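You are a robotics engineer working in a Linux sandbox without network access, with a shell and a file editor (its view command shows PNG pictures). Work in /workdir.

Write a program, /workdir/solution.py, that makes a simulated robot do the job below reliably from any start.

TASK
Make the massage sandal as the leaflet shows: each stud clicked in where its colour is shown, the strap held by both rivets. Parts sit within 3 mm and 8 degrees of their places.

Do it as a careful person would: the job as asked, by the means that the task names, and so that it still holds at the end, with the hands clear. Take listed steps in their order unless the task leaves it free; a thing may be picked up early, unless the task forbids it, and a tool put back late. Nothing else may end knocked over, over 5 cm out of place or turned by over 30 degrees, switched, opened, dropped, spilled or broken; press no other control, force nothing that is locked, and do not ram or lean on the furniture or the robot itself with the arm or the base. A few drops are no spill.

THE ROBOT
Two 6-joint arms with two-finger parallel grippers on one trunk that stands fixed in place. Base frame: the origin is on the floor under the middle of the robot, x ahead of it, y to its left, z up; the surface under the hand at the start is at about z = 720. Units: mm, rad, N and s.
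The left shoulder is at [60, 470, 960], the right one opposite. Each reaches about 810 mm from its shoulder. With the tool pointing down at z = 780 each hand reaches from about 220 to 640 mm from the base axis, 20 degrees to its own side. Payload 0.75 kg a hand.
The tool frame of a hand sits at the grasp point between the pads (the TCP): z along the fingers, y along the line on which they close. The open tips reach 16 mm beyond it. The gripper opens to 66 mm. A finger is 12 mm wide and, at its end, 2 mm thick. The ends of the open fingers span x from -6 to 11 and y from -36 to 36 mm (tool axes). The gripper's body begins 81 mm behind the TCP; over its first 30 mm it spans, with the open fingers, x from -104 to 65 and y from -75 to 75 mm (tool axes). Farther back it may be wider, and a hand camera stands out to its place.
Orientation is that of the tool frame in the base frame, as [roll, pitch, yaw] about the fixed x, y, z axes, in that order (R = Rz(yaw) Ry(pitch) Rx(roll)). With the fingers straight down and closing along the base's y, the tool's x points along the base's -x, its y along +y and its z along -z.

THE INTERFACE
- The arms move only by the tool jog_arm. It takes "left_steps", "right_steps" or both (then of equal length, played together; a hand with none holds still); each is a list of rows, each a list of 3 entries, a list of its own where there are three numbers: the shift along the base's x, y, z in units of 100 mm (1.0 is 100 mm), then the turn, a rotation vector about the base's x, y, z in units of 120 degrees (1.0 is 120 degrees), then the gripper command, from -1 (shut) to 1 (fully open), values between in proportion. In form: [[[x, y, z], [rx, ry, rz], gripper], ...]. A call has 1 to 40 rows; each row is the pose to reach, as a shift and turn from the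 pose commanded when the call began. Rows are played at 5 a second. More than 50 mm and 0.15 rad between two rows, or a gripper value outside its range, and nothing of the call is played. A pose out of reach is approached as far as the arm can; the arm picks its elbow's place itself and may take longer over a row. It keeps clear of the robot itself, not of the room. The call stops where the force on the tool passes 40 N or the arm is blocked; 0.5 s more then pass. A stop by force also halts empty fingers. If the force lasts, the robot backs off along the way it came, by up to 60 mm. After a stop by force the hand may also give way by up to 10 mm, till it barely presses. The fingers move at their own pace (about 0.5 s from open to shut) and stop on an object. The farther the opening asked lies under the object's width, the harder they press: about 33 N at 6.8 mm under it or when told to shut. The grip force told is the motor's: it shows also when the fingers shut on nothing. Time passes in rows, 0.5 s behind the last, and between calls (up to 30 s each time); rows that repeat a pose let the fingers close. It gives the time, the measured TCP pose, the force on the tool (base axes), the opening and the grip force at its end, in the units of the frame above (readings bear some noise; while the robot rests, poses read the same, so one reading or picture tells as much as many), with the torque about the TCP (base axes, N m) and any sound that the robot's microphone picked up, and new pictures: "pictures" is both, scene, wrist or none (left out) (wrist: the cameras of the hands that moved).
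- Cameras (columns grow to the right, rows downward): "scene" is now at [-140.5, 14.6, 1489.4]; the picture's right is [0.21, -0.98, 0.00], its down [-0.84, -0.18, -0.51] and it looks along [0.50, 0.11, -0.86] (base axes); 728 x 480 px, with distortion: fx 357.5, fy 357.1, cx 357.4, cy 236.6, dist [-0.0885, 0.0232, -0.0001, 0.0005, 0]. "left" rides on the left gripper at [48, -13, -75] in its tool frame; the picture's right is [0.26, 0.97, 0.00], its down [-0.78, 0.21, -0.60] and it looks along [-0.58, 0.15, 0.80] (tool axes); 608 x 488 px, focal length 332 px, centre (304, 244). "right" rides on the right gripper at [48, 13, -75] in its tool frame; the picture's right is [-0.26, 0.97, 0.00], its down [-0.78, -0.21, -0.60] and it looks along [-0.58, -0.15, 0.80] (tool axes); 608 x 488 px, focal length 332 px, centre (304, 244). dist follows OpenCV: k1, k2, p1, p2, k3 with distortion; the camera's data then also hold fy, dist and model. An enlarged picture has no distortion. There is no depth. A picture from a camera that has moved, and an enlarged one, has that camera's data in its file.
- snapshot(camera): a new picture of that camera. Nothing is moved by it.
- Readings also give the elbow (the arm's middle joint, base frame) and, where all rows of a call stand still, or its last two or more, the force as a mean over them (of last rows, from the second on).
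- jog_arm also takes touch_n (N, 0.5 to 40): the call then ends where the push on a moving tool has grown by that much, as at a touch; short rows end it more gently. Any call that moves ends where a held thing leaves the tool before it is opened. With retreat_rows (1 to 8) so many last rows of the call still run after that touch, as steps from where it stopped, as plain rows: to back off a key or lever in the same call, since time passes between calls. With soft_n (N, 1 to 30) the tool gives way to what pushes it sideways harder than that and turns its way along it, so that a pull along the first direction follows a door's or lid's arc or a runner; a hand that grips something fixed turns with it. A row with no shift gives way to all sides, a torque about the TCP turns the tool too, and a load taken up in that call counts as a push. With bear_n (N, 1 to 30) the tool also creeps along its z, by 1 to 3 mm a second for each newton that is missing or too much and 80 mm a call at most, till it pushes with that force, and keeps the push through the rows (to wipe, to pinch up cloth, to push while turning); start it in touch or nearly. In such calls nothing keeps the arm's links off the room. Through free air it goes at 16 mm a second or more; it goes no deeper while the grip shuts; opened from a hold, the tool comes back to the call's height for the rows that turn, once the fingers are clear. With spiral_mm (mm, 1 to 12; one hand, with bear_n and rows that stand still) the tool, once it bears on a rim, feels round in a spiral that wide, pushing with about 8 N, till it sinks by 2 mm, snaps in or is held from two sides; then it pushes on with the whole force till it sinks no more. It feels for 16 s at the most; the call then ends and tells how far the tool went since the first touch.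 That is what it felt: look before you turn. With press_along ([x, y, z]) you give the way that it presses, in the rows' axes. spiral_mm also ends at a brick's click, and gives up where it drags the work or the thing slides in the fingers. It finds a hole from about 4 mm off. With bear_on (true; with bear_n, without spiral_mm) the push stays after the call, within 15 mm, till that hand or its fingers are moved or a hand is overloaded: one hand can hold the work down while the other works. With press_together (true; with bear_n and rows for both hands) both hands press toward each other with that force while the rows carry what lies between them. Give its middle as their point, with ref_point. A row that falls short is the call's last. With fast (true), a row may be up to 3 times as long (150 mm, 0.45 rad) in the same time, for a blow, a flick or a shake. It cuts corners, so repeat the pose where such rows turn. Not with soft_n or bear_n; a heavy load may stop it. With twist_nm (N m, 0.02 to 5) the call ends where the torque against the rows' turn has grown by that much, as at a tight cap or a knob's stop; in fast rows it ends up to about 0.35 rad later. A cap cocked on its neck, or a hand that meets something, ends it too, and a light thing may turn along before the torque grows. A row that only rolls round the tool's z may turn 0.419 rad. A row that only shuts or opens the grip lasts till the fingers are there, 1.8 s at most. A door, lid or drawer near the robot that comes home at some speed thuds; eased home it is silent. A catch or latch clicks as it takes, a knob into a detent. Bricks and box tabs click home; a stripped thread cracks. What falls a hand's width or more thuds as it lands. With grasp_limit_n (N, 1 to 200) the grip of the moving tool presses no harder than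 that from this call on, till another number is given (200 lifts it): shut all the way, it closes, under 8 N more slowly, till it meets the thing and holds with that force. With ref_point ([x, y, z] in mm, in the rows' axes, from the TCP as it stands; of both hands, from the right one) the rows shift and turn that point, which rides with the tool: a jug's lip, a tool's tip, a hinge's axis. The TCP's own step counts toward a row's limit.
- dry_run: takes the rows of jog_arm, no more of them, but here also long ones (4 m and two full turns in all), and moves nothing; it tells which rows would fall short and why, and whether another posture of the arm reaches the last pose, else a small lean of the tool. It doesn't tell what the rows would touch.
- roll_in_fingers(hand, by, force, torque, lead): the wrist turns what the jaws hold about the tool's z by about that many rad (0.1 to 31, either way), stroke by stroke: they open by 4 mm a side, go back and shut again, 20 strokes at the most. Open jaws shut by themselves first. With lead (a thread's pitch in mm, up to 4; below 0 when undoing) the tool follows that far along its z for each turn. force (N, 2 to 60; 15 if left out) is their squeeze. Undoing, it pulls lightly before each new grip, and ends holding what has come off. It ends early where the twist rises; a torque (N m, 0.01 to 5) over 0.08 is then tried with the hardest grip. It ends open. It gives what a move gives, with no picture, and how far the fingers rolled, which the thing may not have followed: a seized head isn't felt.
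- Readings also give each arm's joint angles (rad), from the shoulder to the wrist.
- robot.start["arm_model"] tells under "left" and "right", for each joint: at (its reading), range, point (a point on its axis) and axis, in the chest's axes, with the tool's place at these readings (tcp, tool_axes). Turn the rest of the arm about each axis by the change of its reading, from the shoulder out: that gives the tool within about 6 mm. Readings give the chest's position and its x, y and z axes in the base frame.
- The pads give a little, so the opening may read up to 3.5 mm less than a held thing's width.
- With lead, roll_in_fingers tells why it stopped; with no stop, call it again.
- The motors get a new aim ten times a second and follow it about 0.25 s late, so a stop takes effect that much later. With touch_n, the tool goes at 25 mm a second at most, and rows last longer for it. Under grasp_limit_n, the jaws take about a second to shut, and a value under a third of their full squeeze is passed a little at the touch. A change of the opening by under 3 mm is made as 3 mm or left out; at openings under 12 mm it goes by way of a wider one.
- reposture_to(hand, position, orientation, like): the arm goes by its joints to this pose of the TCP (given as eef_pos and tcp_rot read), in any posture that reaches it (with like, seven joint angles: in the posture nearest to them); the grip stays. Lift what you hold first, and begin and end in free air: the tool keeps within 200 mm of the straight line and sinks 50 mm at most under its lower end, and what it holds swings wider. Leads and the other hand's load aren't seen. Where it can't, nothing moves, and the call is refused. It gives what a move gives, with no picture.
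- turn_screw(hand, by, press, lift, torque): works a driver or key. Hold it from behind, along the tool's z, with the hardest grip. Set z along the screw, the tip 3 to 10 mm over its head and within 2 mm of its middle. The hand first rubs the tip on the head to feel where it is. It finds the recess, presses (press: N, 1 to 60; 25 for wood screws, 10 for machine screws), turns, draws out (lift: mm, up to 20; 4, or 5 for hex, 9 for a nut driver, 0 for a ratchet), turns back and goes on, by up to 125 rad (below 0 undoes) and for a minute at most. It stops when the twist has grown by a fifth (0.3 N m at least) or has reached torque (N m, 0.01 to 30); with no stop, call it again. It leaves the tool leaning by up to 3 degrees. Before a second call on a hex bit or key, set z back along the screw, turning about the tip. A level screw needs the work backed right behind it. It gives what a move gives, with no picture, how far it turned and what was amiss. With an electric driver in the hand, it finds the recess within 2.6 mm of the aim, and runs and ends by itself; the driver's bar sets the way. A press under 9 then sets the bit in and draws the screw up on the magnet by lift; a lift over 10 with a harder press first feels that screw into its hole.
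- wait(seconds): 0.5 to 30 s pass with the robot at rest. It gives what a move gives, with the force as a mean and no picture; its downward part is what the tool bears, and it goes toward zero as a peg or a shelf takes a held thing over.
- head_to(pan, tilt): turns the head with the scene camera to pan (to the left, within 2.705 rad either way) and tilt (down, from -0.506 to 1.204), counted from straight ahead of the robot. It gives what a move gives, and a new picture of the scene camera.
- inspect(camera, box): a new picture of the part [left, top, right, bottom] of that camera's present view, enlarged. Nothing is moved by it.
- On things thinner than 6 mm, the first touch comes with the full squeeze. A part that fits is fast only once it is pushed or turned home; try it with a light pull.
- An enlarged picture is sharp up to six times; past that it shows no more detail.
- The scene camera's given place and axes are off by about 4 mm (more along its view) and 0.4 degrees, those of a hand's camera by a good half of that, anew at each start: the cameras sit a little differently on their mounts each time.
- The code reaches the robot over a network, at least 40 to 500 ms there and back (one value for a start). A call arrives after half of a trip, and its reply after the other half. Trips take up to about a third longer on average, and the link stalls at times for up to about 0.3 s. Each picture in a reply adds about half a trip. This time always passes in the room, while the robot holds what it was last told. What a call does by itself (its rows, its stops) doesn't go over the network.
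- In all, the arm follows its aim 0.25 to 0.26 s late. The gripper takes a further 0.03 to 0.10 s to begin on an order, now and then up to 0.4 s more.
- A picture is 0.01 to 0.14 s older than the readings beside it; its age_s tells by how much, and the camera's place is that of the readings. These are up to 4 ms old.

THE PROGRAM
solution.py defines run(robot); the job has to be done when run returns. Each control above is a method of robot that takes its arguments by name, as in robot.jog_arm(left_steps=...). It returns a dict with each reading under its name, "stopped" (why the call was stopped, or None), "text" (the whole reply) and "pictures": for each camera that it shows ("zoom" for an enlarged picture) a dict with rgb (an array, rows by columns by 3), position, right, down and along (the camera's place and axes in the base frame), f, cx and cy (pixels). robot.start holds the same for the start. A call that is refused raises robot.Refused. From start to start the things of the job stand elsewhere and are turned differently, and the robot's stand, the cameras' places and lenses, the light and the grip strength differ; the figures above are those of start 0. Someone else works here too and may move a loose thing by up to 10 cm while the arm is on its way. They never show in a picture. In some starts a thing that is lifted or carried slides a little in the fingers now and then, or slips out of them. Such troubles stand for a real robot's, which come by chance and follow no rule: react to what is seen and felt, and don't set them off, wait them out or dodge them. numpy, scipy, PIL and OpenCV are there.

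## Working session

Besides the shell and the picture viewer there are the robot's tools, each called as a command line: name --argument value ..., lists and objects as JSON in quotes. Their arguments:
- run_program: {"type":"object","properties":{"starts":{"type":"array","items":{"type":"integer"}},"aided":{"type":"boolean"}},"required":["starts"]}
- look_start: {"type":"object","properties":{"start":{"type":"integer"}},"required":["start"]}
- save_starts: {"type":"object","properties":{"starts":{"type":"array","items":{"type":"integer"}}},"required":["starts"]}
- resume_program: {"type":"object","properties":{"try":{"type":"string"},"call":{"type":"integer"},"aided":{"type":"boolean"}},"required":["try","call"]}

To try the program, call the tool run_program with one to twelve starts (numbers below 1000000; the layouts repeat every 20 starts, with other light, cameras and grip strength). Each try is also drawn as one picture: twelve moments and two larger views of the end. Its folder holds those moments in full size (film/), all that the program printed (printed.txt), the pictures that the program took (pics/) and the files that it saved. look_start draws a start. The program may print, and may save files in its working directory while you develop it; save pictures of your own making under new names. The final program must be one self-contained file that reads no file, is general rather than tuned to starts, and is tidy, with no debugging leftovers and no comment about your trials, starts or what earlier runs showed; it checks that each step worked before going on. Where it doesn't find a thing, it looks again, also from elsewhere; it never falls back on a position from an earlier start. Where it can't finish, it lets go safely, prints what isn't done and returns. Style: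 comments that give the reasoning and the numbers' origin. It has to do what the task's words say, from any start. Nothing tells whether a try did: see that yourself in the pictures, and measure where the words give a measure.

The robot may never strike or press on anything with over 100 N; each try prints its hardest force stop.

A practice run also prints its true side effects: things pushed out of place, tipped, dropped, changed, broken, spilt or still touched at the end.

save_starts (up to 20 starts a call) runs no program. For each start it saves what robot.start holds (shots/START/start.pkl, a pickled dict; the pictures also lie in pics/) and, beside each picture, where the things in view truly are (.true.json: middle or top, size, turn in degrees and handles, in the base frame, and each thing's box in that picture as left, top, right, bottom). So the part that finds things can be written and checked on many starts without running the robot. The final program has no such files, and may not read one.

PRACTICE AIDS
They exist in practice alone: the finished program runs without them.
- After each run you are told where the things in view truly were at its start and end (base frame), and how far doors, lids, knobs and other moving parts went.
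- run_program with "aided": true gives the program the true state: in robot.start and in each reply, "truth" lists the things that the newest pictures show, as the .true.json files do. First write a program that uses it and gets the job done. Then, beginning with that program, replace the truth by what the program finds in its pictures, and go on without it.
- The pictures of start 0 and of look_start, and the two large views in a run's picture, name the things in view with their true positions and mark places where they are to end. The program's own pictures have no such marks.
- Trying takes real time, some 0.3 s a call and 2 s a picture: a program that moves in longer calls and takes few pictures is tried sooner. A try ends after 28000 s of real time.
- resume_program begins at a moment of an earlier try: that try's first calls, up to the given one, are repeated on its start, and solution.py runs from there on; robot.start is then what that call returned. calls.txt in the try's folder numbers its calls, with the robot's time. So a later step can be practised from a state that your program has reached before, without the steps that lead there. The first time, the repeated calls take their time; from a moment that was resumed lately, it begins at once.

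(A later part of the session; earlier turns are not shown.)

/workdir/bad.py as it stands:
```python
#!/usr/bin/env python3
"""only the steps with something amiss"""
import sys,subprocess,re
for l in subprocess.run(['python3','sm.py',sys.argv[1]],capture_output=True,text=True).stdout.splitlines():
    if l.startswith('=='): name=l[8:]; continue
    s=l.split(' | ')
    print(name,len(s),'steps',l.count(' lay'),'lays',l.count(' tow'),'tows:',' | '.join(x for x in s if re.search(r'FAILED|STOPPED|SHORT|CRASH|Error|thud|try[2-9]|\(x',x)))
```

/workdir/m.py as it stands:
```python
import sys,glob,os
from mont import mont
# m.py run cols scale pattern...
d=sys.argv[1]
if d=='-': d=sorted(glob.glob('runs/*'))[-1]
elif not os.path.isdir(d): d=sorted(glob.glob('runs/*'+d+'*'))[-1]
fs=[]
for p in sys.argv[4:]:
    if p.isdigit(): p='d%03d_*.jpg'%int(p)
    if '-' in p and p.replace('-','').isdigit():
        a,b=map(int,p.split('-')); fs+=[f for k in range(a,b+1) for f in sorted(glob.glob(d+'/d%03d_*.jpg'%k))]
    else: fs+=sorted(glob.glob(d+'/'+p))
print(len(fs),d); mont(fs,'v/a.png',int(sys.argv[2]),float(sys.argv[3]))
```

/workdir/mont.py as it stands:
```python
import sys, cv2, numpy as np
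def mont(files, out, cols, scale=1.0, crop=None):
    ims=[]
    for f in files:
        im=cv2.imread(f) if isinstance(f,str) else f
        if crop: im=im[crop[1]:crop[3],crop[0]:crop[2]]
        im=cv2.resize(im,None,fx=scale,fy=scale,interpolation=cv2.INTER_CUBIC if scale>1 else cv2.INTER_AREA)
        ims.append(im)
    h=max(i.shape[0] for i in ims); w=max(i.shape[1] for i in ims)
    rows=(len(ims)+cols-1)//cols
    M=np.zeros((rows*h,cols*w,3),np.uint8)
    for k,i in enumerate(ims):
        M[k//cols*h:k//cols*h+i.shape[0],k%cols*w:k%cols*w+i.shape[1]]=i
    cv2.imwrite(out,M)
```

run_program --starts '[34,43,47,48,51,52,53,54,55,56,57,58]' --aided true

```text
start 34: the program ran to its end; ended at 1618 s after 864 calls; force stops 0; side effects: massage stud5 on the floor; picture: runs/039_start34/film.png
truly, at the start (base frame, mm): wooden sandal sole middle [540.0, 19.0, 742.0], turned -50.0 degrees; black sandal strap middle [313.0, 19.0, 763.0], turned -112.0 degrees; large red massage stud middle [420.0, 210.0, 747.0], turned -90.0 degrees; medium yellow massage stud middle [327.0, 285.0, 738.0], turned -126.0 degrees; small blue massage stud middle [420.0, -210.0, 746.0], turned -90.0 degrees; large red massage stud middle [517.0, -237.0, 741.0], turned -36.0 degrees; medium yellow massage stud middle [470.0, 210.0, 746.0], turned -90.0 degrees; small blue massage stud middle [273.0, 237.0, 736.0], turned 64.0 degrees; medium yellow massage stud middle [488.0, -293.0, 738.0], turned 69.0 degrees; large red massage stud middle [491.0, 312.0, 741.0], turned -63.0 degrees; medium yellow massage stud middle [420.0, -260.0, 746.0], turned -90.0 degrees; small blue massage stud middle [399.0, 306.0, 736.0], turned -141.0 degrees; brass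 rivet middle [370.0, -210.0, 743.0], turned -90.0 degrees; brass rivet middle [297.0, -282.0, 736.0], turned -153.0 degrees; grey work board middle [410.0, 0.0, 732.0], turned -90.0 degrees; pale blue toothbrush middle [715.0, 291.0, 727.0], turned 95.0 degrees
truly, at the end (base frame, mm): wooden sandal sole middle [410.0, 101.0, 742.0], turned -13.0 degrees; black sandal strap middle [426.0, 387.0, 753.0], turned -1.0 degrees; large red massage stud middle [496.0, 106.0, 756.0], turned 162.0 degrees; medium yellow massage stud middle [485.0, 66.0, 756.0], turned 75.0 degrees; small blue massage stud middle [330.0, 101.0, 755.0], turned -124.0 degrees; large red massage stud middle [372.0, 127.0, 756.0], turned -58.0 degrees; medium yellow massage stud middle [338.0, 137.0, 756.0], turned 14.0 degrees; medium yellow massage stud middle [446.0, 91.0, 756.0], turned -150.0 degrees; large red massage stud middle [303.0, 127.0, 756.0], turned -118.0 degrees; medium yellow massage stud middle [365.0, 90.0, 756.0], turned -124.0 degrees; small blue massage stud middle [522.0, 81.0, 755.0], turned 101.0 degrees; brass rivet middle [369.0, -210.0, 743.0], turned -90.0 degrees; brass rivet middle [296.0, -284.0, 736.0], turned -64.0 degrees
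Did not work: the blue part does not look as it should
Did not work: no part that is still needed can be taken
Did not work: no part that is still needed can be taken
Did not work: no part that is still needed can be taken
Did not work: no part that is still needed can be taken
Did not work: no part that is still needed can be taken
Did not work: no part that is still needed can be taken
Did not work: no part that is still needed can be taken
Did not work: no part that is still needed can be taken
Did not work: no part that is still needed can be taken
Did not work: no part that is still needed can be taken
Did not work: no part that is still needed can be taken
Did not work: no part that is still needed can be taken
Did not work: no part that is still needed can be taken
Not done: 1 blue part(s) not clicked in; 2 brass part(s) not clicked in; the strap is not on the sole

start 43: the program ran to its end; ended at 1937 s after 1075 calls; force stops 0; side effects: none; picture: runs/039_start43/film.png
truly, at the start (base frame, mm): wooden sandal sole middle [539.0, -217.0, 742.0], turned -59.0 degrees; black sandal strap middle [311.0, -166.0, 763.0], turned 83.0 degrees; large red massage stud middle [395.0, -26.0, 741.0], turned 108.0 degrees; medium yellow massage stud middle [329.0, 35.0, 738.0], turned -56.0 degrees; small blue massage stud middle [420.0, -410.0, 746.0], turned -90.0 degrees; large red massage stud middle [470.0, -410.0, 747.0], turned -90.0 degrees; medium yellow massage stud middle [470.0, 10.0, 746.0], turned -90.0 degrees; small blue massage stud middle [297.0, -29.0, 736.0], turned 19.0 degrees; medium yellow massage stud middle [509.0, -469.0, 738.0], turned 0.0 degrees; large red massage stud middle [437.0, 189.0, 730.0], turned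 61.0 degrees; medium yellow massage stud middle [420.0, -460.0, 746.0], turned -90.0 degrees; small blue massage stud middle [392.0, 107.0, 736.0], turned -88.0 degrees; brass rivet middle [311.0, -443.0, 736.0], turned -60.0 degrees; grey work board middle [410.0, -200.0, 732.0], turned -90.0 degrees; cream brush cup middle [610.0, -570.0, 768.0], turned -90.0 degrees; steel dish for used swabs middle [600.0, -700.0, 729.0], turned -2.0 degrees
truly, at the end (base frame, mm): wooden sandal sole middle [336.0, -130.0, 742.0], turned -67.0 degrees; black sandal strap middle [343.0, -152.0, 780.0], turned -67.0 degrees; large red massage stud middle [334.0, -84.0, 756.0], turned 135.0 degrees; medium yellow massage stud middle [351.0, -211.0, 756.0], turned -59.0 degrees; small blue massage stud middle [332.0, -129.0, 755.0], turned -127.0 degrees; large red massage stud middle [390.0, -197.0, 756.0], turned -64.0 degrees; medium yellow massage stud middle [300.0, -100.0, 756.0], turned 13.0 degrees; small blue massage stud middle [385.0, -232.0, 755.0], turned -59.0 degrees; medium yellow massage stud middle [322.0, -51.0, 756.0], turned 14.0 degrees; large red massage stud middle [293.0, -28.0, 756.0], turned -58.0 degrees; medium yellow massage stud middle [348.0, -164.0, 756.0], turned -63.0 degrees; small blue massage stud middle [288.0, -65.0, 755.0], turned 62.0 degrees; brass rivet middle [368.0, -111.0, 756.0], turned 123.0 degrees; brass rivet middle [296.0, -142.0, 756.0], turned 120.0 degrees
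Did not work: it is not where it was
Did not work: the brass part has swung in the fingers
Done: ten studs and both rivets have clicked in.

start 47: the program ran to its end; ended at 2006 s after 1099 calls; force stops 1, the hardest at 45 N; side effects: none; picture: runs/039_start47/film.png
truly, at the start (base frame, mm): wooden sandal sole middle [541.0, -145.0, 742.0], turned -131.0 degrees; black sandal strap middle [321.0, -125.0, 763.0], turned -143.0 degrees; large red massage stud middle [417.0, 39.0, 740.0], turned 0.0 degrees; medium yellow massage stud middle [340.0, 168.0, 738.0], turned -114.0 degrees; small blue massage stud middle [420.0, -310.0, 746.0], turned -90.0 degrees; large red massage stud middle [517.0, -311.0, 741.0], turned 73.0 degrees; medium yellow massage stud middle [513.0, 135.0, 738.0], turned -65.0 degrees; small blue massage stud middle [377.0, 20.0, 736.0], turned -60.0 degrees; medium yellow massage stud middle [464.0, -396.0, 738.0], turned -86.0 degrees; large red massage stud middle [519.0, 182.0, 741.0], turned -91.0 degrees; medium yellow massage stud middle [420.0, -360.0, 746.0], turned -90.0 degrees; small blue massage stud middle [420.0, 160.0, 746.0], turned -90.0 degrees; brass rivet middle [311.0, -326.0, 736.0], turned -56.0 degrees; brass rivet middle [391.0, -399.0, 736.0], turned -8.0 degrees; grey work board middle [410.0, -100.0, 732.0], turned -90.0 degrees
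truly, at the end (base frame, mm): wooden sandal sole middle [349.0, -77.0, 742.0], turned -114.0 degrees; black sandal strap middle [337.0, -98.0, 780.0], turned -114.0 degrees; large red massage stud middle [394.0, 24.0, 756.0], turned -100.0 degrees; medium yellow massage stud middle [346.0, -31.0, 756.0], turned 132.0 degrees; small blue massage stud middle [347.0, -73.0, 755.0], turned -11.0 degrees; large red massage stud middle [337.0, -162.0, 756.0], turned 80.0 degrees; medium yellow massage stud middle [299.0, -143.0, 756.0], turned 144.0 degrees; small blue massage stud middle [363.0, 2.0, 755.0], turned -147.0 degrees; medium yellow massage stud middle [332.0, -110.0, 756.0], turned 155.0 degrees; large red massage stud middle [381.0, -44.0, 756.0], turned -141.0 degrees; medium yellow massage stud middle [397.0, -13.0, 756.0], turned 173.0 degrees; small blue massage stud middle [308.0, -183.0, 755.0], turned 27.0 degrees; brass rivet middle [384.0, -88.0, 756.0], turned -77.0 degrees; brass rivet middle [313.0, -56.0, 756.0], turned 98.0 degrees
Did not work: a red part is not where it was
Did not work: a brass part did not click
Done: ten studs and both rivets have clicked in.

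start 48: the program ran to its end; ended at 2243 s after 1025 calls; force stops 0; side effects: none; picture: runs/039_start48/film.png
truly, at the start (base frame, mm): wooden sandal sole middle [522.0, -50.0, 742.0], turned -90.0 degrees; black sandal strap middle [400.0, -64.0, 763.0], turned -178.0 degrees; large red massage stud middle [493.0, 123.0, 741.0], turned -145.0 degrees; medium yellow massage stud middle [335.0, 192.0, 738.0], turned 60.0 degrees; small blue massage stud middle [470.0, -260.0, 746.0], turned -90.0 degrees; large red massage stud middle [572.0, -306.0, 741.0], turned 166.0 degrees; medium yellow massage stud middle [549.0, 154.0, 738.0], turned -62.0 degrees; small blue massage stud middle [385.0, 129.0, 736.0], turned -19.0 degrees; medium yellow massage stud middle [557.0, -349.0, 738.0], turned -47.0 degrees; large red massage stud middle [529.0, 260.0, 741.0], turned 2.0 degrees; medium yellow massage stud middle [495.0, -352.0, 738.0], turned -87.0 degrees; small blue massage stud middle [439.0, 269.0, 736.0], turned 31.0 degrees; brass rivet middle [420.0, -260.0, 743.0], turned -90.0 degrees; brass rivet middle [366.0, -352.0, 736.0], turned -34.0 degrees; grey work board middle [460.0, -50.0, 732.0], turned -90.0 degrees; pale blue toothbrush middle [765.0, 241.0, 727.0], turned 95.0 degrees
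truly, at the end (base frame, mm): wooden sandal sole middle [394.0, -38.0, 742.0], turned -118.0 degrees; black sandal strap middle [380.0, -58.0, 780.0], turned -118.0 degrees; large red massage stud middle [428.0, -8.0, 756.0], turned -93.0 degrees; medium yellow massage stud middle [447.0, 22.0, 756.0], turned 59.0 degrees; small blue massage stud middle [345.0, -141.0, 755.0], turned 165.0 degrees; large red massage stud middle [375.0, -122.0, 756.0], turned -75.0 degrees; medium yellow massage stud middle [339.0, -101.0, 756.0], turned 56.0 degrees; small blue massage stud middle [414.0, 40.0, 755.0], turned -167.0 degrees; medium yellow massage stud middle [395.0, 8.0, 756.0], turned -152.0 degrees; large red massage stud middle [446.0, 59.0, 756.0], turned -21.0 degrees; medium yellow massage stud middle [374.0, -69.0, 756.0], turned -107.0 degrees; small blue massage stud middle [392.0, -35.0, 755.0], turned 147.0 degrees; brass rivet middle [428.0, -52.0, 756.0], turned 59.0 degrees; brass rivet middle [360.0, -15.0, 756.0], turned 58.0 degrees
truly, parts that move: steel pump dish slides from 0 (shut) to 6 (open) mm: -0 at the start, -0 to -0 on the way, -0 at the end
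Done: ten studs and both rivets have clicked in.

start 51: the program ran to its end; ended at 1731 s after 846 calls; force stops 0; side effects: none; picture: runs/039_start51/film.png
truly, at the start (base frame, mm): wooden sandal sole middle [541.0, -60.0, 742.0], turned 30.0 degrees; black sandal strap middle [327.0, -162.0, 763.0], turned 98.0 degrees; large red massage stud middle [392.0, 40.0, 740.0], turned 180.0 degrees; medium yellow massage stud middle [315.0, 171.0, 738.0], turned -79.0 degrees; small blue massage stud middle [420.0, -310.0, 746.0], turned -90.0 degrees; large red massage stud middle [477.0, -257.0, 741.0], turned 171.0 degrees; medium yellow massage stud middle [529.0, 84.0, 738.0], turned -21.0 degrees; small blue massage stud middle [313.0, 57.0, 736.0], turned -73.0 degrees; medium yellow massage stud middle [502.0, -354.0, 738.0], turned -55.0 degrees; large red massage stud middle [510.0, 149.0, 741.0], turned 169.0 degrees; medium yellow massage stud middle [420.0, -360.0, 746.0], turned -90.0 degrees; small blue massage stud middle [420.0, 160.0, 746.0], turned -90.0 degrees; brass rivet middle [370.0, -310.0, 743.0], turned -90.0 degrees; brass rivet middle [281.0, -337.0, 736.0], turned -52.0 degrees; grey work board middle [410.0, -100.0, 732.0], turned -90.0 degrees
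truly, at the end (base frame, mm): wooden sandal sole middle [387.0, -58.0, 742.0], turned -10.0 degrees; black sandal strap middle [411.0, -63.0, 780.0], turned -10.0 degrees; large red massage stud middle [347.0, -35.0, 756.0], turned 27.0 degrees; medium yellow massage stud middle [313.0, -27.0, 756.0], turned 56.0 degrees; small blue massage stud middle [307.0, -63.0, 755.0], turned -79.0 degrees; large red massage stud middle [473.0, -48.0, 756.0], turned -109.0 degrees; medium yellow massage stud middle [423.0, -66.0, 756.0], turned 71.0 degrees; small blue massage stud middle [500.0, -71.0, 755.0], turned -109.0 degrees; medium yellow massage stud middle [464.0, -89.0, 756.0], turned -77.0 degrees; large red massage stud middle [279.0, -39.0, 756.0], turned 40.0 degrees; medium yellow massage stud middle [343.0, -71.0, 756.0], turned -161.0 degrees; small blue massage stud middle [385.0, -60.0, 755.0], turned 150.0 degrees; brass rivet middle [389.0, -20.0, 756.0], turned 122.0 degrees; brass rivet middle [376.0, -97.0, 756.0], turned 131.0 degrees
Done: ten studs and both rivets have clicked in.

start 52: the program ran to its end; ended at 1560 s after 843 calls; force stops 0; side effects: none; picture: runs/039_start52/film.png
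truly, at the start (base frame, mm): wooden sandal sole middle [539.0, 26.0, 742.0], turned -74.0 degrees; black sandal strap middle [338.0, -32.0, 763.0], turned -138.0 degrees; large red massage stud middle [408.0, 142.0, 740.0], turned -1.0 degrees; medium yellow massage stud middle [380.0, 295.0, 738.0], turned -92.0 degrees; small blue massage stud middle [416.0, -208.0, 746.0], turned -90.0 degrees; large red massage stud middle [520.0, -228.0, 741.0], turned -44.0 degrees; medium yellow massage stud middle [537.0, 231.0, 738.0], turned -55.0 degrees; small blue massage stud middle [363.0, 157.0, 736.0], turned 39.0 degrees; medium yellow massage stud middle [466.0, -259.0, 746.0], turned -90.0 degrees; large red massage stud middle [546.0, 288.0, 741.0], turned 129.0 degrees; medium yellow massage stud middle [448.0, -297.0, 738.0], turned -37.0 degrees; small blue massage stud middle [418.0, 262.0, 746.0], turned -90.0 degrees; brass rivet middle [366.0, -208.0, 743.0], turned -90.0 degrees; brass rivet middle [351.0, -314.0, 736.0], turned -57.0 degrees; grey work board middle [407.0, 2.0, 732.0], turned -90.0 degrees; pale blue toothbrush middle [715.0, 291.0, 727.0], turned 95.0 degrees
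truly, at the end (base frame, mm): wooden sandal sole middle [337.0, -76.0, 742.0], turned 58.0 degrees; black sandal strap middle [353.0, -56.0, 780.0], turned 57.0 degrees; large red massage stud middle [362.0, 7.0, 756.0], turned -122.0 degrees; small blue massage stud middle [339.0, -79.0, 755.0], turned -79.0 degrees; large red massage stud middle [301.0, -104.0, 756.0], turned -3.0 degrees; medium yellow massage stud middle [396.0, -17.0, 756.0], turned 58.0 degrees; small blue massage stud middle [393.0, 24.0, 755.0], turned 56.0 degrees; medium yellow massage stud middle [333.0, -122.0, 756.0], turned -78.0 degrees; large red massage stud middle [278.0, -169.0, 756.0], turned 107.0 degrees; medium yellow massage stud middle [280.0, -132.0, 756.0], turned -17.0 degrees; small blue massage stud middle [312.0, -152.0, 755.0], turned 150.0 degrees; brass rivet middle [370.0, -101.0, 756.0], turned -148.0 degrees; brass rivet middle [304.0, -60.0, 756.0], turned -136.0 degrees
Done: ten studs and both rivets have clicked in.

start 53: the program ran to its end; ended at 1587 s after 859 calls; force stops 0; side effects: none; picture: runs/039_start53/film.png
truly, at the start (base frame, mm): wooden sandal sole middle [552.0, -169.0, 742.0], turned 51.0 degrees; black sandal strap middle [353.0, -90.0, 763.0], turned -101.0 degrees; large red massage stud middle [420.0, 10.0, 747.0], turned -90.0 degrees; medium yellow massage stud middle [315.0, 82.0, 738.0], turned -73.0 degrees; small blue massage stud middle [420.0, -410.0, 746.0], turned -90.0 degrees; large red massage stud middle [525.0, -396.0, 741.0], turned 47.0 degrees; medium yellow massage stud middle [523.0, 19.0, 738.0], turned -5.0 degrees; small blue massage stud middle [350.0, -21.0, 736.0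], turned -43.0 degrees; medium yellow massage stud middle [494.0, -500.0, 738.0], turned 46.0 degrees; large red massage stud middle [493.0, 94.0, 741.0], turned 0.0 degrees; medium yellow massage stud middle [440.0, -493.0, 738.0], turned -32.0 degrees; small blue massage stud middle [454.0, 106.0, 736.0], turned 42.0 degrees; brass rivet middle [394.0, -379.0, 736.0], turned 27.0 degrees; brass rivet middle [322.0, -501.0, 736.0], turned -18.0 degrees; grey work board middle [410.0, -200.0, 732.0], turned -90.0 degrees
truly, at the end (base frame, mm): wooden sandal sole middle [393.0, -116.0, 742.0], turned -10.0 degrees; black sandal strap middle [417.0, -122.0, 780.0], turned -10.0 degrees; large red massage stud middle [353.0, -92.0, 756.0], turned -25.0 degrees; medium yellow massage stud middle [348.0, -129.0, 756.0], turned -60.0 degrees; small blue massage stud middle [312.0, -120.0, 755.0], turned -108.0 degrees; large red massage stud middle [478.0, -107.0, 756.0], turned -23.0 degrees; medium yellow massage stud middle [319.0, -84.0, 756.0], turned 92.0 degrees; small blue massage stud middle [506.0, -131.0, 755.0], turned 148.0 degrees; medium yellow massage stud middle [469.0, -148.0, 756.0], turned -74.0 degrees; large red massage stud middle [284.0, -96.0, 756.0], turned -15.0 degrees; medium yellow massage stud middle [428.0, -125.0, 756.0], turned -86.0 degrees; small blue massage stud middle [390.0, -118.0, 755.0], turned 89.0 degrees; brass rivet middle [395.0, -79.0, 756.0], turned -179.0 degrees; brass rivet middle [381.0, -155.0, 756.0], turned 166.0 degrees
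Done: ten studs and both rivets have clicked in.

start 54: the program ran to its end; ended at 1634 s after 851 calls; force stops 0; side effects: none; picture: runs/039_start54/film.png
truly, at the start (base frame, mm): wooden sandal sole middle [540.0, 19.0, 742.0], turned -50.0 degrees; black sandal strap middle [313.0, 19.0, 763.0], turned -112.0 degrees; large red massage stud middle [420.0, 210.0, 747.0], turned -90.0 degrees; medium yellow massage stud middle [327.0, 285.0, 738.0], turned -126.0 degrees; small blue massage stud middle [420.0, -210.0, 746.0], turned -90.0 degrees; large red massage stud middle [517.0, -237.0, 741.0], turned -36.0 degrees; medium yellow massage stud middle [470.0, 210.0, 746.0], turned -90.0 degrees; small blue massage stud middle [273.0, 237.0, 736.0], turned 64.0 degrees; medium yellow massage stud middle [488.0, -293.0, 738.0], turned 69.0 degrees; large red massage stud middle [491.0, 312.0, 741.0], turned -63.0 degrees; medium yellow massage stud middle [420.0, -260.0, 746.0], turned -90.0 degrees; small blue massage stud middle [399.0, 306.0, 736.0], turned -141.0 degrees; brass rivet middle [370.0, -210.0, 743.0], turned -90.0 degrees; brass rivet middle [296.0, -282.0, 736.0], turned -153.0 degrees; grey work board middle [410.0, 0.0, 732.0], turned -90.0 degrees; pale blue toothbrush middle [715.0, 291.0, 727.0], turned 95.0 degrees
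truly, at the end (base frame, mm): wooden sandal sole middle [380.0, -109.0, 742.0], turned -16.0 degrees; black sandal strap middle [402.0, -118.0, 780.0], turned -16.0 degrees; large red massage stud middle [343.0, -82.0, 756.0], turned 162.0 degrees; medium yellow massage stud middle [334.0, -118.0, 756.0], turned -92.0 degrees; small blue massage stud middle [491.0, -135.0, 755.0], turned 165.0 degrees; large red massage stud middle [466.0, -109.0, 756.0], turned -134.0 degrees; medium yellow massage stud middle [309.0, -70.0, 756.0], turned -168.0 degrees; small blue massage stud middle [377.0, -112.0, 755.0], turned 117.0 degrees; medium yellow massage stud middle [414.0, -121.0, 756.0], turned -91.0 degrees; large red massage stud middle [274.0, -79.0, 756.0], turned 158.0 degrees; small blue massage stud middle [299.0, -106.0, 755.0], turned -76.0 degrees; brass rivet middle [364.0, -148.0, 756.0], turned 122.0 degrees; brass rivet middle [386.0, -73.0, 756.0], turned 167.0 degrees
Done: ten studs and both rivets have clicked in.

start 55: the program ran to its end; ended at 1734 s after 970 calls; force stops 0; side effects: none; picture: runs/039_start55/film.png
truly, at the start (base frame, mm): wooden sandal sole middle [534.0, -66.0, 742.0], turned -46.0 degrees; black sandal strap middle [321.0, -84.0, 763.0], turned -109.0 degrees; large red massage stud middle [420.0, 160.0, 747.0], turned -90.0 degrees; medium yellow massage stud middle [356.0, 256.0, 738.0], turned 58.0 degrees; small blue massage stud middle [420.0, -260.0, 746.0], turned -90.0 degrees; large red massage stud middle [498.0, -270.0, 741.0], turned -166.0 degrees; medium yellow massage stud middle [526.0, 161.0, 738.0], turned 36.0 degrees; small blue massage stud middle [325.0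, 94.0, 736.0], turned 59.0 degrees; medium yellow massage stud middle [443.0, -367.0, 738.0], turned 63.0 degrees; large red massage stud middle [467.0, 281.0, 731.0], turned 54.0 degrees; medium yellow massage stud middle [385.0, -340.0, 738.0], turned -120.0 degrees; small blue massage stud middle [394.0, 251.0, 736.0], turned 41.0 degrees; brass rivet middle [338.0, -296.0, 736.0], turned 98.0 degrees; brass rivet middle [292.0, -368.0, 736.0], turned -60.0 degrees; grey work board middle [410.0, -50.0, 732.0], turned -90.0 degrees; pale blue toothbrush middle [715.0, 241.0, 727.0], turned 95.0 degrees
truly, at the end (base frame, mm): wooden sandal sole middle [389.0, -54.0, 742.0], turned -42.0 degrees; black sandal strap middle [406.0, -72.0, 780.0], turned -43.0 degrees; large red massage stud middle [368.0, -13.0, 756.0], turned 151.0 degrees; medium yellow massage stud middle [344.0, -42.0, 756.0], turned -26.0 degrees; small blue massage stud middle [385.0, -55.0, 755.0], turned -118.0 degrees; large red massage stud middle [466.0, -93.0, 756.0], turned 23.0 degrees; medium yellow massage stud middle [344.0, 12.0, 756.0], turned 90.0 degrees; small blue massage stud middle [319.0, -16.0, 755.0], turned 61.0 degrees; medium yellow massage stud middle [436.0, -122.0, 756.0], turned -76.0 degrees; large red massage stud middle [308.0, 20.0, 756.0], turned 91.0 degrees; medium yellow massage stud middle [415.0, -81.0, 756.0], turned -90.0 degrees; small blue massage stud middle [477.0, -127.0, 755.0], turned -74.0 degrees; brass rivet middle [358.0, -82.0, 756.0], turned 148.0 degrees; brass rivet middle [411.0, -24.0, 756.0], turned -180.0 degrees
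Did not work: the strap is not where it was
Done: ten studs and both rivets have clicked in.

start 56: the program ran to its end; ended at 2414 s after 1151 calls; force stops 0; side effects: none; picture: runs/039_start56/film.png
truly, at the start (base frame, mm): wooden sandal sole middle [553.0, -103.0, 742.0], turned -30.0 degrees; black sandal strap middle [328.0, 28.0, 763.0], turned -91.0 degrees; large red massage stud middle [431.0, 99.0, 741.0], turned -55.0 degrees; medium yellow massage stud middle [337.0, 223.0, 738.0], turned -96.0 degrees; small blue massage stud middle [420.0, -268.0, 746.0], turned -91.0 degrees; large red massage stud middle [470.0, -269.0, 747.0], turned -91.0 degrees; medium yellow massage stud middle [507.0, 164.0, 738.0], turned 49.0 degrees; small blue massage stud middle [352.0, 118.0, 736.0], turned 48.0 degrees; medium yellow massage stud middle [511.0, -332.0, 738.0], turned -52.0 degrees; large red massage stud middle [513.0, 245.0, 741.0], turned -175.0 degrees; medium yellow massage stud middle [419.0, -318.0, 746.0], turned -91.0 degrees; small blue massage stud middle [401.0, 259.0, 736.0], turned 12.0 degrees; brass rivet middle [307.0, -285.0, 736.0], turned 83.0 degrees; brass rivet middle [338.0, -310.0, 736.0], turned 30.0 degrees; grey work board middle [412.0, -58.0, 732.0], turned -91.0 degrees
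truly, at the end (base frame, mm): wooden sandal sole middle [392.0, -94.0, 742.0], turned -15.0 degrees; black sandal strap middle [415.0, -102.0, 780.0], turned -15.0 degrees; large red massage stud middle [285.0, -65.0, 756.0], turned 56.0 degrees; medium yellow massage stud middle [427.0, -105.0, 756.0], turned 105.0 degrees; small blue massage stud middle [389.0, -96.0, 755.0], turned -105.0 degrees; large red massage stud middle [478.0, -92.0, 756.0], turned -123.0 degrees; medium yellow massage stud middle [321.0, -56.0, 756.0], turned 91.0 degrees; small blue massage stud middle [311.0, -92.0, 755.0], turned -75.0 degrees; medium yellow massage stud middle [465.0, -132.0, 756.0], turned -77.0 degrees; large red massage stud middle [354.0, -67.0, 756.0], turned 159.0 degrees; medium yellow massage stud middle [346.0, -103.0, 756.0], turned -100.0 degrees; small blue massage stud middle [503.0, -118.0, 755.0], turned -109.0 degrees; brass rivet middle [377.0, -132.0, 756.0], turned 135.0 degrees; brass rivet middle [397.0, -57.0, 756.0], turned -173.0 degrees
Did not work: the yellow part has swung in the fingers
Did not work: the brass part has swung in the fingers
Done: ten studs and both rivets have clicked in.

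start 57: the program ran to its end; ended at 2057 s after 896 calls; force stops 0; side effects: none; picture: runs/039_start57/film.png
truly, at the start (base frame, mm): wooden sandal sole middle [531.0, 32.0, 742.0], turned -71.0 degrees; black sandal strap middle [344.0, -5.0, 763.0], turned -85.0 degrees; large red massage stud middle [403.0, 157.0, 741.0], turned 63.0 degrees; medium yellow massage stud middle [323.0, 268.0, 738.0], turned 65.0 degrees; small blue massage stud middle [420.0, -210.0, 746.0], turned -90.0 degrees; large red massage stud middle [470.0, -210.0, 747.0], turned -90.0 degrees; medium yellow massage stud middle [470.0, 210.0, 746.0], turned -90.0 degrees; small blue massage stud middle [370.0, 210.0, 746.0], turned -90.0 degrees; medium yellow massage stud middle [550.0, -232.0, 738.0], turned -48.0 degrees; large red massage stud middle [526.0, 276.0, 741.0], turned -26.0 degrees; medium yellow massage stud middle [423.0, -286.0, 740.0], turned -27.0 degrees; small blue massage stud middle [420.0, 260.0, 746.0], turned -90.0 degrees; brass rivet middle [347.0, -184.0, 736.0], turned -75.0 degrees; brass rivet middle [355.0, -306.0, 736.0], turned 52.0 degrees; grey work board middle [410.0, 0.0, 732.0], turned -90.0 degrees; black right sandal middle [716.0, 460.0, 760.0], turned 136.0 degrees
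truly, at the end (base frame, mm): wooden sandal sole middle [353.0, 62.0, 742.0], turned -48.0 degrees; black sandal strap middle [368.0, 42.0, 780.0], turned -49.0 degrees; large red massage stud middle [280.0, 144.0, 756.0], turned -145.0 degrees; medium yellow massage stud middle [376.0, 33.0, 756.0], turned 62.0 degrees; small blue massage stud middle [433.0, -19.0, 755.0], turned -120.0 degrees; large red massage stud middle [336.0, 105.0, 756.0], turned -150.0 degrees; medium yellow massage stud middle [315.0, 132.0, 756.0], turned -163.0 degrees; small blue massage stud middle [287.0, 108.0, 755.0], turned -88.0 degrees; medium yellow massage stud middle [310.0, 79.0, 756.0], turned -90.0 degrees; large red massage stud middle [426.0, 16.0, 756.0], turned -104.0 degrees; medium yellow massage stud middle [394.0, -10.0, 756.0], turned 46.0 degrees; small blue massage stud middle [349.0, 62.0, 755.0], turned -134.0 degrees; brass rivet middle [320.0, 38.0, 756.0], turned 79.0 degrees; brass rivet middle [378.0, 90.0, 756.0], turned 60.0 degrees
Done: ten studs and both rivets have clicked in.

start 58: the program ran to its end; ended at 2397 s after 1352 calls; force stops 0; side effects: none; picture: runs/039_start58/film.png
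truly, at the start (base frame, mm): wooden sandal sole middle [530.0, 36.0, 742.0], turned -91.0 degrees; black sandal strap middle [294.0, -21.0, 758.0], turned 97.0 degrees; large red massage stud middle [444.0, 193.0, 741.0], turned -129.0 degrees; medium yellow massage stud middle [315.0, 297.0, 738.0], turned -99.0 degrees; small blue massage stud middle [424.0, -175.0, 746.0], turned -90.0 degrees; large red massage stud middle [552.0, -172.0, 741.0], turned 127.0 degrees; medium yellow massage stud middle [505.0, 249.0, 738.0], turned 14.0 degrees; small blue massage stud middle [311.0, 198.0, 736.0], turned -93.0 degrees; large red massage stud middle [475.0, 326.0, 741.0], turned -134.0 degrees; medium yellow massage stud middle [424.0, -225.0, 746.0], turned -90.0 degrees; small blue massage stud middle [420.0, 295.0, 746.0], turned -90.0 degrees; brass rivet middle [394.0, -150.0, 736.0], turned -63.0 degrees; brass rivet middle [328.0, -200.0, 736.0], turned 27.0 degrees; grey work board middle [412.0, 35.0, 732.0], turned -90.0 degrees
truly, at the end (base frame, mm): wooden sandal sole middle [330.0, 19.0, 742.0], turned -76.0 degrees; black sandal strap middle [334.0, -4.0, 780.0], turned -76.0 degrees; large red massage stud middle [374.0, -55.0, 756.0], turned 136.0 degrees; medium yellow massage stud middle [329.0, 99.0, 756.0], turned 60.0 degrees; small blue massage stud middle [327.0, 21.0, 755.0], turned -87.0 degrees; large red massage stud middle [335.0, 65.0, 756.0], turned 154.0 degrees; medium yellow massage stud middle [332.0, -64.0, 756.0], turned 92.0 degrees; medium yellow massage stud middle [300.0, 54.0, 756.0], turned -27.0 degrees; large red massage stud middle [304.0, 126.0, 756.0], turned 89.0 degrees; medium yellow massage stud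 middle [337.0, -17.0, 756.0], turned 165.0 degrees; small blue massage stud middle [364.0, -90.0, 755.0], turned 136.0 degrees; brass rivet middle [392.0, -152.0, 736.0], turned -73.0 degrees; brass rivet middle [289.0, 13.0, 756.0], turned 59.0 degrees
Did not work: the strap is not where it was
Did not work: the strap is not where it was
Did not work: the strap is not where it was
Did not work: the fingers do not get round a brass part
Did not work: the fingers do not get round a brass part
Did not work: the fingers do not get round a brass part
Did not work: the fingers missed a brass part
Did not work: the fingers do not get round a brass part
Did not work: the fingers do not get round a brass part
Did not work: the fingers do not get round a brass part
Did not work: the fingers do not get round a brass part
Did not work: the fingers do not get round a brass part
Did not work: the fingers do not get round a brass part
Did not work: the fingers do not get round a brass part
Did not work: the fingers do not get round a brass part
Did not work: the fingers do not get round a brass part
Did not work: the fingers do not get round a brass part
Not done: 1 brass part(s) not clicked in
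```

```bash
cd /workdir; python3 bad.py 039 | cut -c1-1500; grep -n "thud" runs/039*/log.txt
```

```text
039_start34 22 steps 5 lays 1 tows: @0 l bl(271,241,736) a-120 HEARD ['heard: thud, thud'] FAILED the blue part does not look as it should | @706 FAILED no part that is still needed can be taken | (x12) | @850 FAILED no part that is still needed can be taken END ['1 blue part(s) not clicked in', '2 brass part(s) not clicked in'
039_start43 29 steps 10 lays 2 tows: @249 r bl(415,-84,736) a50 felt SET9 try2 | @682 r ye(512,-464,738) a90 w21.0 FAILED it is not where it was | @720 l ye(420,-52,738) a50 SET1 try2 | @859 r br(356,-317,736) a50 felt FAILED the brass part has swung in the fingers
039_start47 31 steps 10 lays 3 tows: @0 r re(520,-315,739) a20 FAILED a red part is not where it was | @976 STOPPED stopped in row 6 (right hand): the force on the tool passed it PRESSED 10 False True ([342.0, -112.0, 756.0], 91.0, 0) FAILED a brass part did not click
039_start48 28 steps 10 lays 1 tows: (x2) | @192 l bl(365,117,736) a50 SET2 try2 | @289 l ye(369,111,738) a50 felt SET1 try2
039_start51 23 steps 6 lays 1 tows: 
039_start52 22 steps 6 lays 1 tows: (x2) | @229 l re(449,125,740) a50 SET7 try2
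039_start53 24 steps 8 lays 1 tows: 
039_start54 21 steps 6 lays 1 tows: @258 l bl(311,223,736) a50 SET5 try2 | @608 r bl(305,202,736) a50 SET2 try2
039_start55 27 steps 9 lays 2 tows: @93 strap r FAILED the strap is not where it was | @133 l re(413,160,745) a20 SET3 try2
039_start56 30 steps 13 lays 1 tows: @390 l ye(331,195,737) a20 FAILED the yellow part has swung in the fingers | @600 r bl(310,-192,736) a50 SET9 try2 | @810 r bl(396,96,736) a50 SET2 try2 | @920 r br(305,-287,736) a60 felt felt felt felt FAILED the brass part has swung in the fingers
039_start57 25 steps 6 lays 2 tows: 
039_start58 40 steps 8 lays 5 tows: @109 tow++++ SHORT ["left hand out of reach, approached as far as the arm can: row  tow SHORT ["left hand out of reach, approached as far as the arm can: row  tow SHORT ["left hand out of reach, approached as far as the arm can: row  tow | @421 l ye(317,288,738) a50 SET1 try2 | @774 strap l FAILED the strap is not where it was | @798 felt FAILED the strap is not where it was | @825 FAILED the strap is not where it was | @905 r br(331,-201,736) a130 FAILED the fingers do not get round a brass part | @1018 r br(397,-153,736) a70 FAILED the fingers do not get round a brass part | @1042 r br(397,-154,736) a-90 FAILED the fingers do not get round a brass part | @1071 r br(398,-154,736) a-70 FAILED the fingers missed a brass part | @1094 r br(395,-155,736) a-72 w22.1 FAILED the fingers do not get round a brass part | @1118 r br(391,-154,736) a-102 w22.1 FAILED the fingers do not get round a brass part | @1142 r br(392,-154,736) a90 FAILED the fingers do not get round a brass part | @1168 r br(393,-154,736) a109 w22.1 FAILED the fingers do not get round a brass part | @1194 r br(393,-154,736) a-99 w22.1 FAILED the fingers do not get round a brass part | @1217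 r br(395,-155,736) a110 FAILED the fingers do not get round a brass part | @1242 r br(395,-155,736) a-100 FAILED the fingers do not get round a brass part | @1268 r br(392,-154,736) a-80 FAILED the fingers do not get round a brass part | @1295 r br(392,-154,736) a90 FAILED the fingers do not 
runs/039_start34/log.txt:68:    HEARD ['heard: thud, thud']
```

```bash
cd /workdir; sed -n 1,72p runs/039_start34/log.txt | grep -vE "kinds|arrived| d[0-9]+ (examine|tile)" | cut -c1-200
```

```text
--- step at call 0 t 0.0 cpu 0.51
calibrate left [0.17, -0.33, 1.36] 49
calibrate right [0.97, -1.24, -1.91] 53
board 7 [408.7, 2.0, 0.0] 0.28 [4.8, 0.0, -6.9] 0.19
sole 16 16 [538.7, 18.9, 754.0] [-0.0, -0.2, -49.6] ([540.0, 19.0, 742.0], -50.0, 0)
   strap fits [(0.89, 0, 0, -112), (-0.26, -6, -7, 68)]
    d1 strap 0.99
strap [309.7, 20.8, 764.1] [3.1, -3.7, -112.1] ([313.0, 19.0, 763.0], -112.0, 0)
parts [('re', 520, -235, 739), ('re', 492, 316, 738), ('re', 414, 210, 754), ('bl', 395, 307, 739), ('bl', 268, 236, 739), ('bl', 416, -206, 753), ('ye', 464, 211, 753), ('ye', 416, -256, 754), ('ye',
examine yellow 0.53 [487.2, -294.4, 738.0] [-0.35, -0.94, 0.0] 730.0 seen-off [-1.6, 7.2, -2.0] ([488.0, -293.0, 738.0], 69.0, 90)
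examine brass 0.45 [294.5, -280.3, 736.0] [-0.92, -0.38, -0.0] 730.0 seen-off [-0.8, 7.7, 1.0] ([297.0, -282.0, 736.0], -153.0, 90)
examine yellow 0.42 [419.6, -257.8, 745.0] [-0.0, -0.0, -1.0] 745.0 seen-off [-3.2, 5.6, 1.9] ([420.0, -260.0, 746.0], -90.0, 0)
examine red 0.39 [516.0, -234.1, 739.0] [-0.0, -0.0, -1.0] 730.0 seen-off [2.8, 2.5, 3.9] ([517.0, -237.0, 741.0], -36.0, 0)
examine blue 0.48 [419.8, -207.9, 745.0] [-0.0, -0.0, -1.0] 745.0 seen-off [1.5, 3.2, -4.0] ([420.0, -210.0, 746.0], -90.0, 0)
examine brass 0.47 [369.8, -208.0, 745.0] [-0.0, -0.0, -1.0] 745.0 seen-off [1.4, 3.9, 6.5] ([370.0, -210.0, 743.0], -90.0, 0)
examine red 0.24 [417.1, 211.8, 745.0] [-0.0, -0.0, -1.0] 745.0 seen-off [10.8, 7.0, -5.6] ([420.0, 210.0, 747.0], -90.0, 0)
examine yellow 0.19 [467.7, 212.2, 745.0] [-0.0, -0.0, -1.0] 745.0 seen-off [6.7, 7.4, -6.1] ([470.0, 210.0, 746.0], -90.0, 0)
examine blue 0.33 [271.8, 241.8, 736.5] [0.33, 0.94, 0.0] 730.0 seen-off [11.0, 5.0, -4.1] ([273.0, 237.0, 736.0], 64.0, 90)
examine yellow 0.27 [327.3, 288.9, 738.0] [0.7, 0.72, 0.0] 730.0 seen-off [9.0, 6.2, -2.1] ([327.0, 285.0, 738.0], -126.0, 90)
examine blue 0.56 [392.9, 306.2, 736.5] [-0.9, -0.44, -0.0] 730.0 seen-off [11.6, 9.2, -2.7] ([399.0, 306.0, 736.0], -141.0, 90)
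examine red 0.26 [487.4, 313.7, 739.0] [-0.0, -0.0, -1.0] 730.0 seen-off [8.4, 7.2, -2.2] ([491.0, 312.0, 741.0], -63.0, 0)
hemmed set()
options [('re', 7.2), ('re', 2.7), ('re', 2.7), ('bl', 5.4), ('bl', -19.0), ('bl', 4.8), ('ye', 2.5), ('ye', 4.7), ('ye', inf), ('ye', inf)]
PICK left blue [271.8, 241.8, 736.5] [0.33, 0.94, 0.0] tool [-0.16, -0.47, -0.87] angle -120.0 width 13.0 26.0
    d17 part
    part [-11.3, -1.4, -6.2] [0.36, 0.93, 0.03] [65.0, 33.0] [65.0, 33.0]
      miss [5.9, -2.6, 4.9] [-1.5, 0.2, 2.5]
    HEARD ['heard: thud, thud']
      miss [-5.4, 2.2, -4.8] [-1.1, 1.2, -1.8]
      miss [2.7, -0.0, 3.6] [1.0, 0.0, 1.6]
    d18 part
    part [4.9, -1.1, -0.5] [0.2, 0.98, 0.02] [64.0, 35.0] [0.0, 8.0]
```

```bash
cd /workdir; python3 m.py runs/039_start34 3 0.8 13 17 18; grep -n '"left"' runs/039_start34/joints.txt | sed -n 8,16p | cut -c1-520; sed -n 36,52p runs/039_start34/calls.txt; ls runs/039_start34/film runs/039_start34/pics | head -50 | tr '\n' ' '
```

```text
3 runs/039_start34
16:["left", 37, 35, 18, [0.36821, 0.77899, 1.1388, -0.04095, 1.47669, -0.14655], [0.07293, -0.49744, 1.25237, 1.00702, -0.82781, 0.98482], [0.07653, -0.52434, 1.26819, 1.01112, -0.82914, 0.98682], [0.07378, -0.50728, 1.25814, 1.01491, -0.82865, 0.97838], [-0.0018, 0.02, -0.0062, -0.001, 0.001, -0.001], [4.0, -1.4, -1.7], [0.08, -0.1, 0.01], [0.44, 0.274, 0.0, 2.396, 0.976, 0.649, 0.829]]
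17:["left", 39, 15, 2, [0.44199, 0.27171, 2.39694, 0.97396, 0.64804, 0.83183], [0.06472, 0.14159, 0.00397, 0.19343, -0.07982, -0.1989], [0.06472, 0.17963, 0.0049, 0.19288, -0.07926, -0.2009], [0.06539, 0.15808, 0.00761, 0.18741, -0.0758, -0.19628], [0.0018, -0.02, 0.0062, 0.001, -0.001, 0.001], [-1.5, 0.2, 2.5], [0.0, -0.01, -0.02], [0.506, 0.431, 0.0, 2.403, 1.166, 0.572, 0.63]]
18:["left", 40, 15, 1, [0.50739, 0.42979, 2.40455, 1.16137, 0.57224, 0.63555], [-0.00209, -0.01062, -0.0211, -0.04561, 0.0139, 0.05212], [-0.00569, -0.05065, -0.03371, -0.04749, 0.01578, 0.05412], [-0.00549, -0.02529, -0.02383, -0.03586, 0.01275, 0.04704], [0.0018, 0.02, 0.0062, 0.001, -0.001, -0.001], [-1.1, 1.2, -1.8], [0.03, -0.07, 0.06], [0.501, 0.407, 0.0, 2.381, 1.127, 0.585, 0.681]]
19:["left", 41, 15, 1, [0.5019, 0.4045, 2.38073, 1.12551, 0.58498, 0.68259], [0.00243, 0.01035, 0.0195, 0.04347, -0.01302, -0.04918], [0.00603, 0.05037, 0.0321, 0.04535, -0.0149, -0.05118], [0.00584, 0.02443, 0.01723, 0.04502, -0.01153, -0.05342], [-0.0018, -0.02, -0.0062, -0.001, 0.001, 0.001], [1.0, 0.0, 1.6], [-0.04, 0.07, -0.06], [0.508, 0.429, 0.0, 2.398, 1.171, 0.574, 0.627]]
20:["left", 42, 15, 1, [0.50774, 0.42893, 2.39795, 1.17053, 0.57345, 0.62917], [-0.0047, -0.01073, -0.00693, -0.02833, 0.00848, 0.02849], [-0.0083, -0.05064, -0.01944, -0.03026, 0.01041, 0.03049], [-0.00704, -0.02132, -0.0051, -0.02714, 0.0039, 0.02987], [0.0018, 0.02, 0.0062, 0.001, -0.001, -0.001], [-1.9, 0.4, -2.5], [0.09, -0.11, 0.05], [0.501, 0.408, 0.0, 2.391, 1.143, 0.579, 0.658]]
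21:["left", 44, 20, 2, [0.50071, 0.4076, 2.39285, 1.14339, 0.57735, 0.65904], [0.0, -0.16598, 0.00521, -0.19639, 0.08118, 0.24036], [0.0, -0.16356, 0.01659, -0.1958, 0.08051, 0.24036], [-0.0012, -0.16657, 0.00356, -0.20217, 0.08032, 0.24675], [-0.0018, -0.02, -0.0062, -0.001, 0.001, 0.001], [3.6, -1.5, -3.2], [0.03, -0.09, 0.06], [0.499, 0.243, 0.0, 2.395, 0.942, 0.658, 0.902]]
22:["left", 45, 35, 28, [0.49951, 0.24104, 2.39641, 0.94122, 0.65767, 0.90579], [-1.28461, -0.6135, -0.24661, -0.94122, 0.70658, -0.89089], [-1.28461, -0.60249, -0.26248, -0.94313, 0.7041, -0.89289], [-1.28175, -0.62187, -0.23194, -0.94794, 0.70235, -0.89403], [-0.0018, -0.02, 0.0062, -0.001, 0.001, 0.001], [-0.7, 1.0, -2.3], [-0.04, 0.05, -0.02], [-0.782, -0.379, 0.0, 2.162, -0.009, 1.361, 0.012]]
26:["left", 57, 35, 30, [-0.78255, -0.38065, 2.16399, -0.00672, 1.36034, 0.01345], [1.38891, 0.75841, -0.27923, 0.03027, -0.22021, 0.05668], [1.39251, 0.78191, -0.27778, 0.03245, -0.22016, 0.05868], [1.38631, 0.76278, -0.28179, 0.03151, -0.2199, 0.05747], [-0.0018, -0.02, -0.0062, -0.001, 0.001, -0.001], [-4.1, 2.4, 1.2], [-0.03, -0.01, 0.04], [0.604, 0.382, 0.0, 1.881, 0.024, 1.14, 0.07]]
27:["left", 59, 35, 7, [0.60376, 0.38212, 1.8822, 0.02479, 1.14044, 0.07092], [0.02862, 0.03007, -0.05708, -0.26461, -0.06682, -0.87662], [0.02862, 0.02931, -0.0572, -0.26806, -0.06747, -0.87862], [0.02512, 0.02619, -0.05226, -0.26606, -0.06867, -0.88278], [0.0018, 0.02, -0.0062, 0.001, -0.001, 0.001], [-4.3, 2.5, 0.7], [-0.02, 0.03, 0.03], [0.628, 0.41, 0.0, 1.827, -0.243, 1.073, -0.812]]
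36 72.3 s inspect
37 79.9 s jog_arm
38 80.0 s inspect
39 82.2 s jog_arm
40 84.0 s jog_arm
41 85.8 s jog_arm
42 87.6 s jog_arm
43 87.7 s inspect
44 90.0 s jog_arm
45 97.0 s jog_arm
46 97.0 s inspect
47 97.5 s inspect
48 97.6 s inspect
49 97.7 s inspect
50 98.2 s inspect
51 98.4 s inspect
52 105.7 s jog_arm
runs/039_start34/film: 00_0s.png 01_56s.png 02_106s.png 03_187s.png 04_265s.png 05_419s.png 06_588s.png 07_858s.png 08_1011s.png 09_1247s.png 10_1424s.png 11_1618s.png  runs/039_start34/pics: 000_left.json 000_left.png 000_right.json 000_right.png 000_scene.json 000_scene.png 002_left.json 002_left.png 005_right.json 005_right.png 006_scene.json 006_scene.png 007_zoom.json 007_zoom.png 008_zoom.json 008_zoom.png 009_zoom.json 009_zoom.png 010_zoom.json 010_zoom.png 011_zoom.json 011_zoom.png 012_zoom.json 012_zoom.png 015_zoom.json 015_zoom.png 017_zoom.json 017_zoom.png 020_zoom.json 020_zoom.png 022_zoom.json 022_zoom.png 025_zoom.json 025_zoom.png 028_zoom.json 
```

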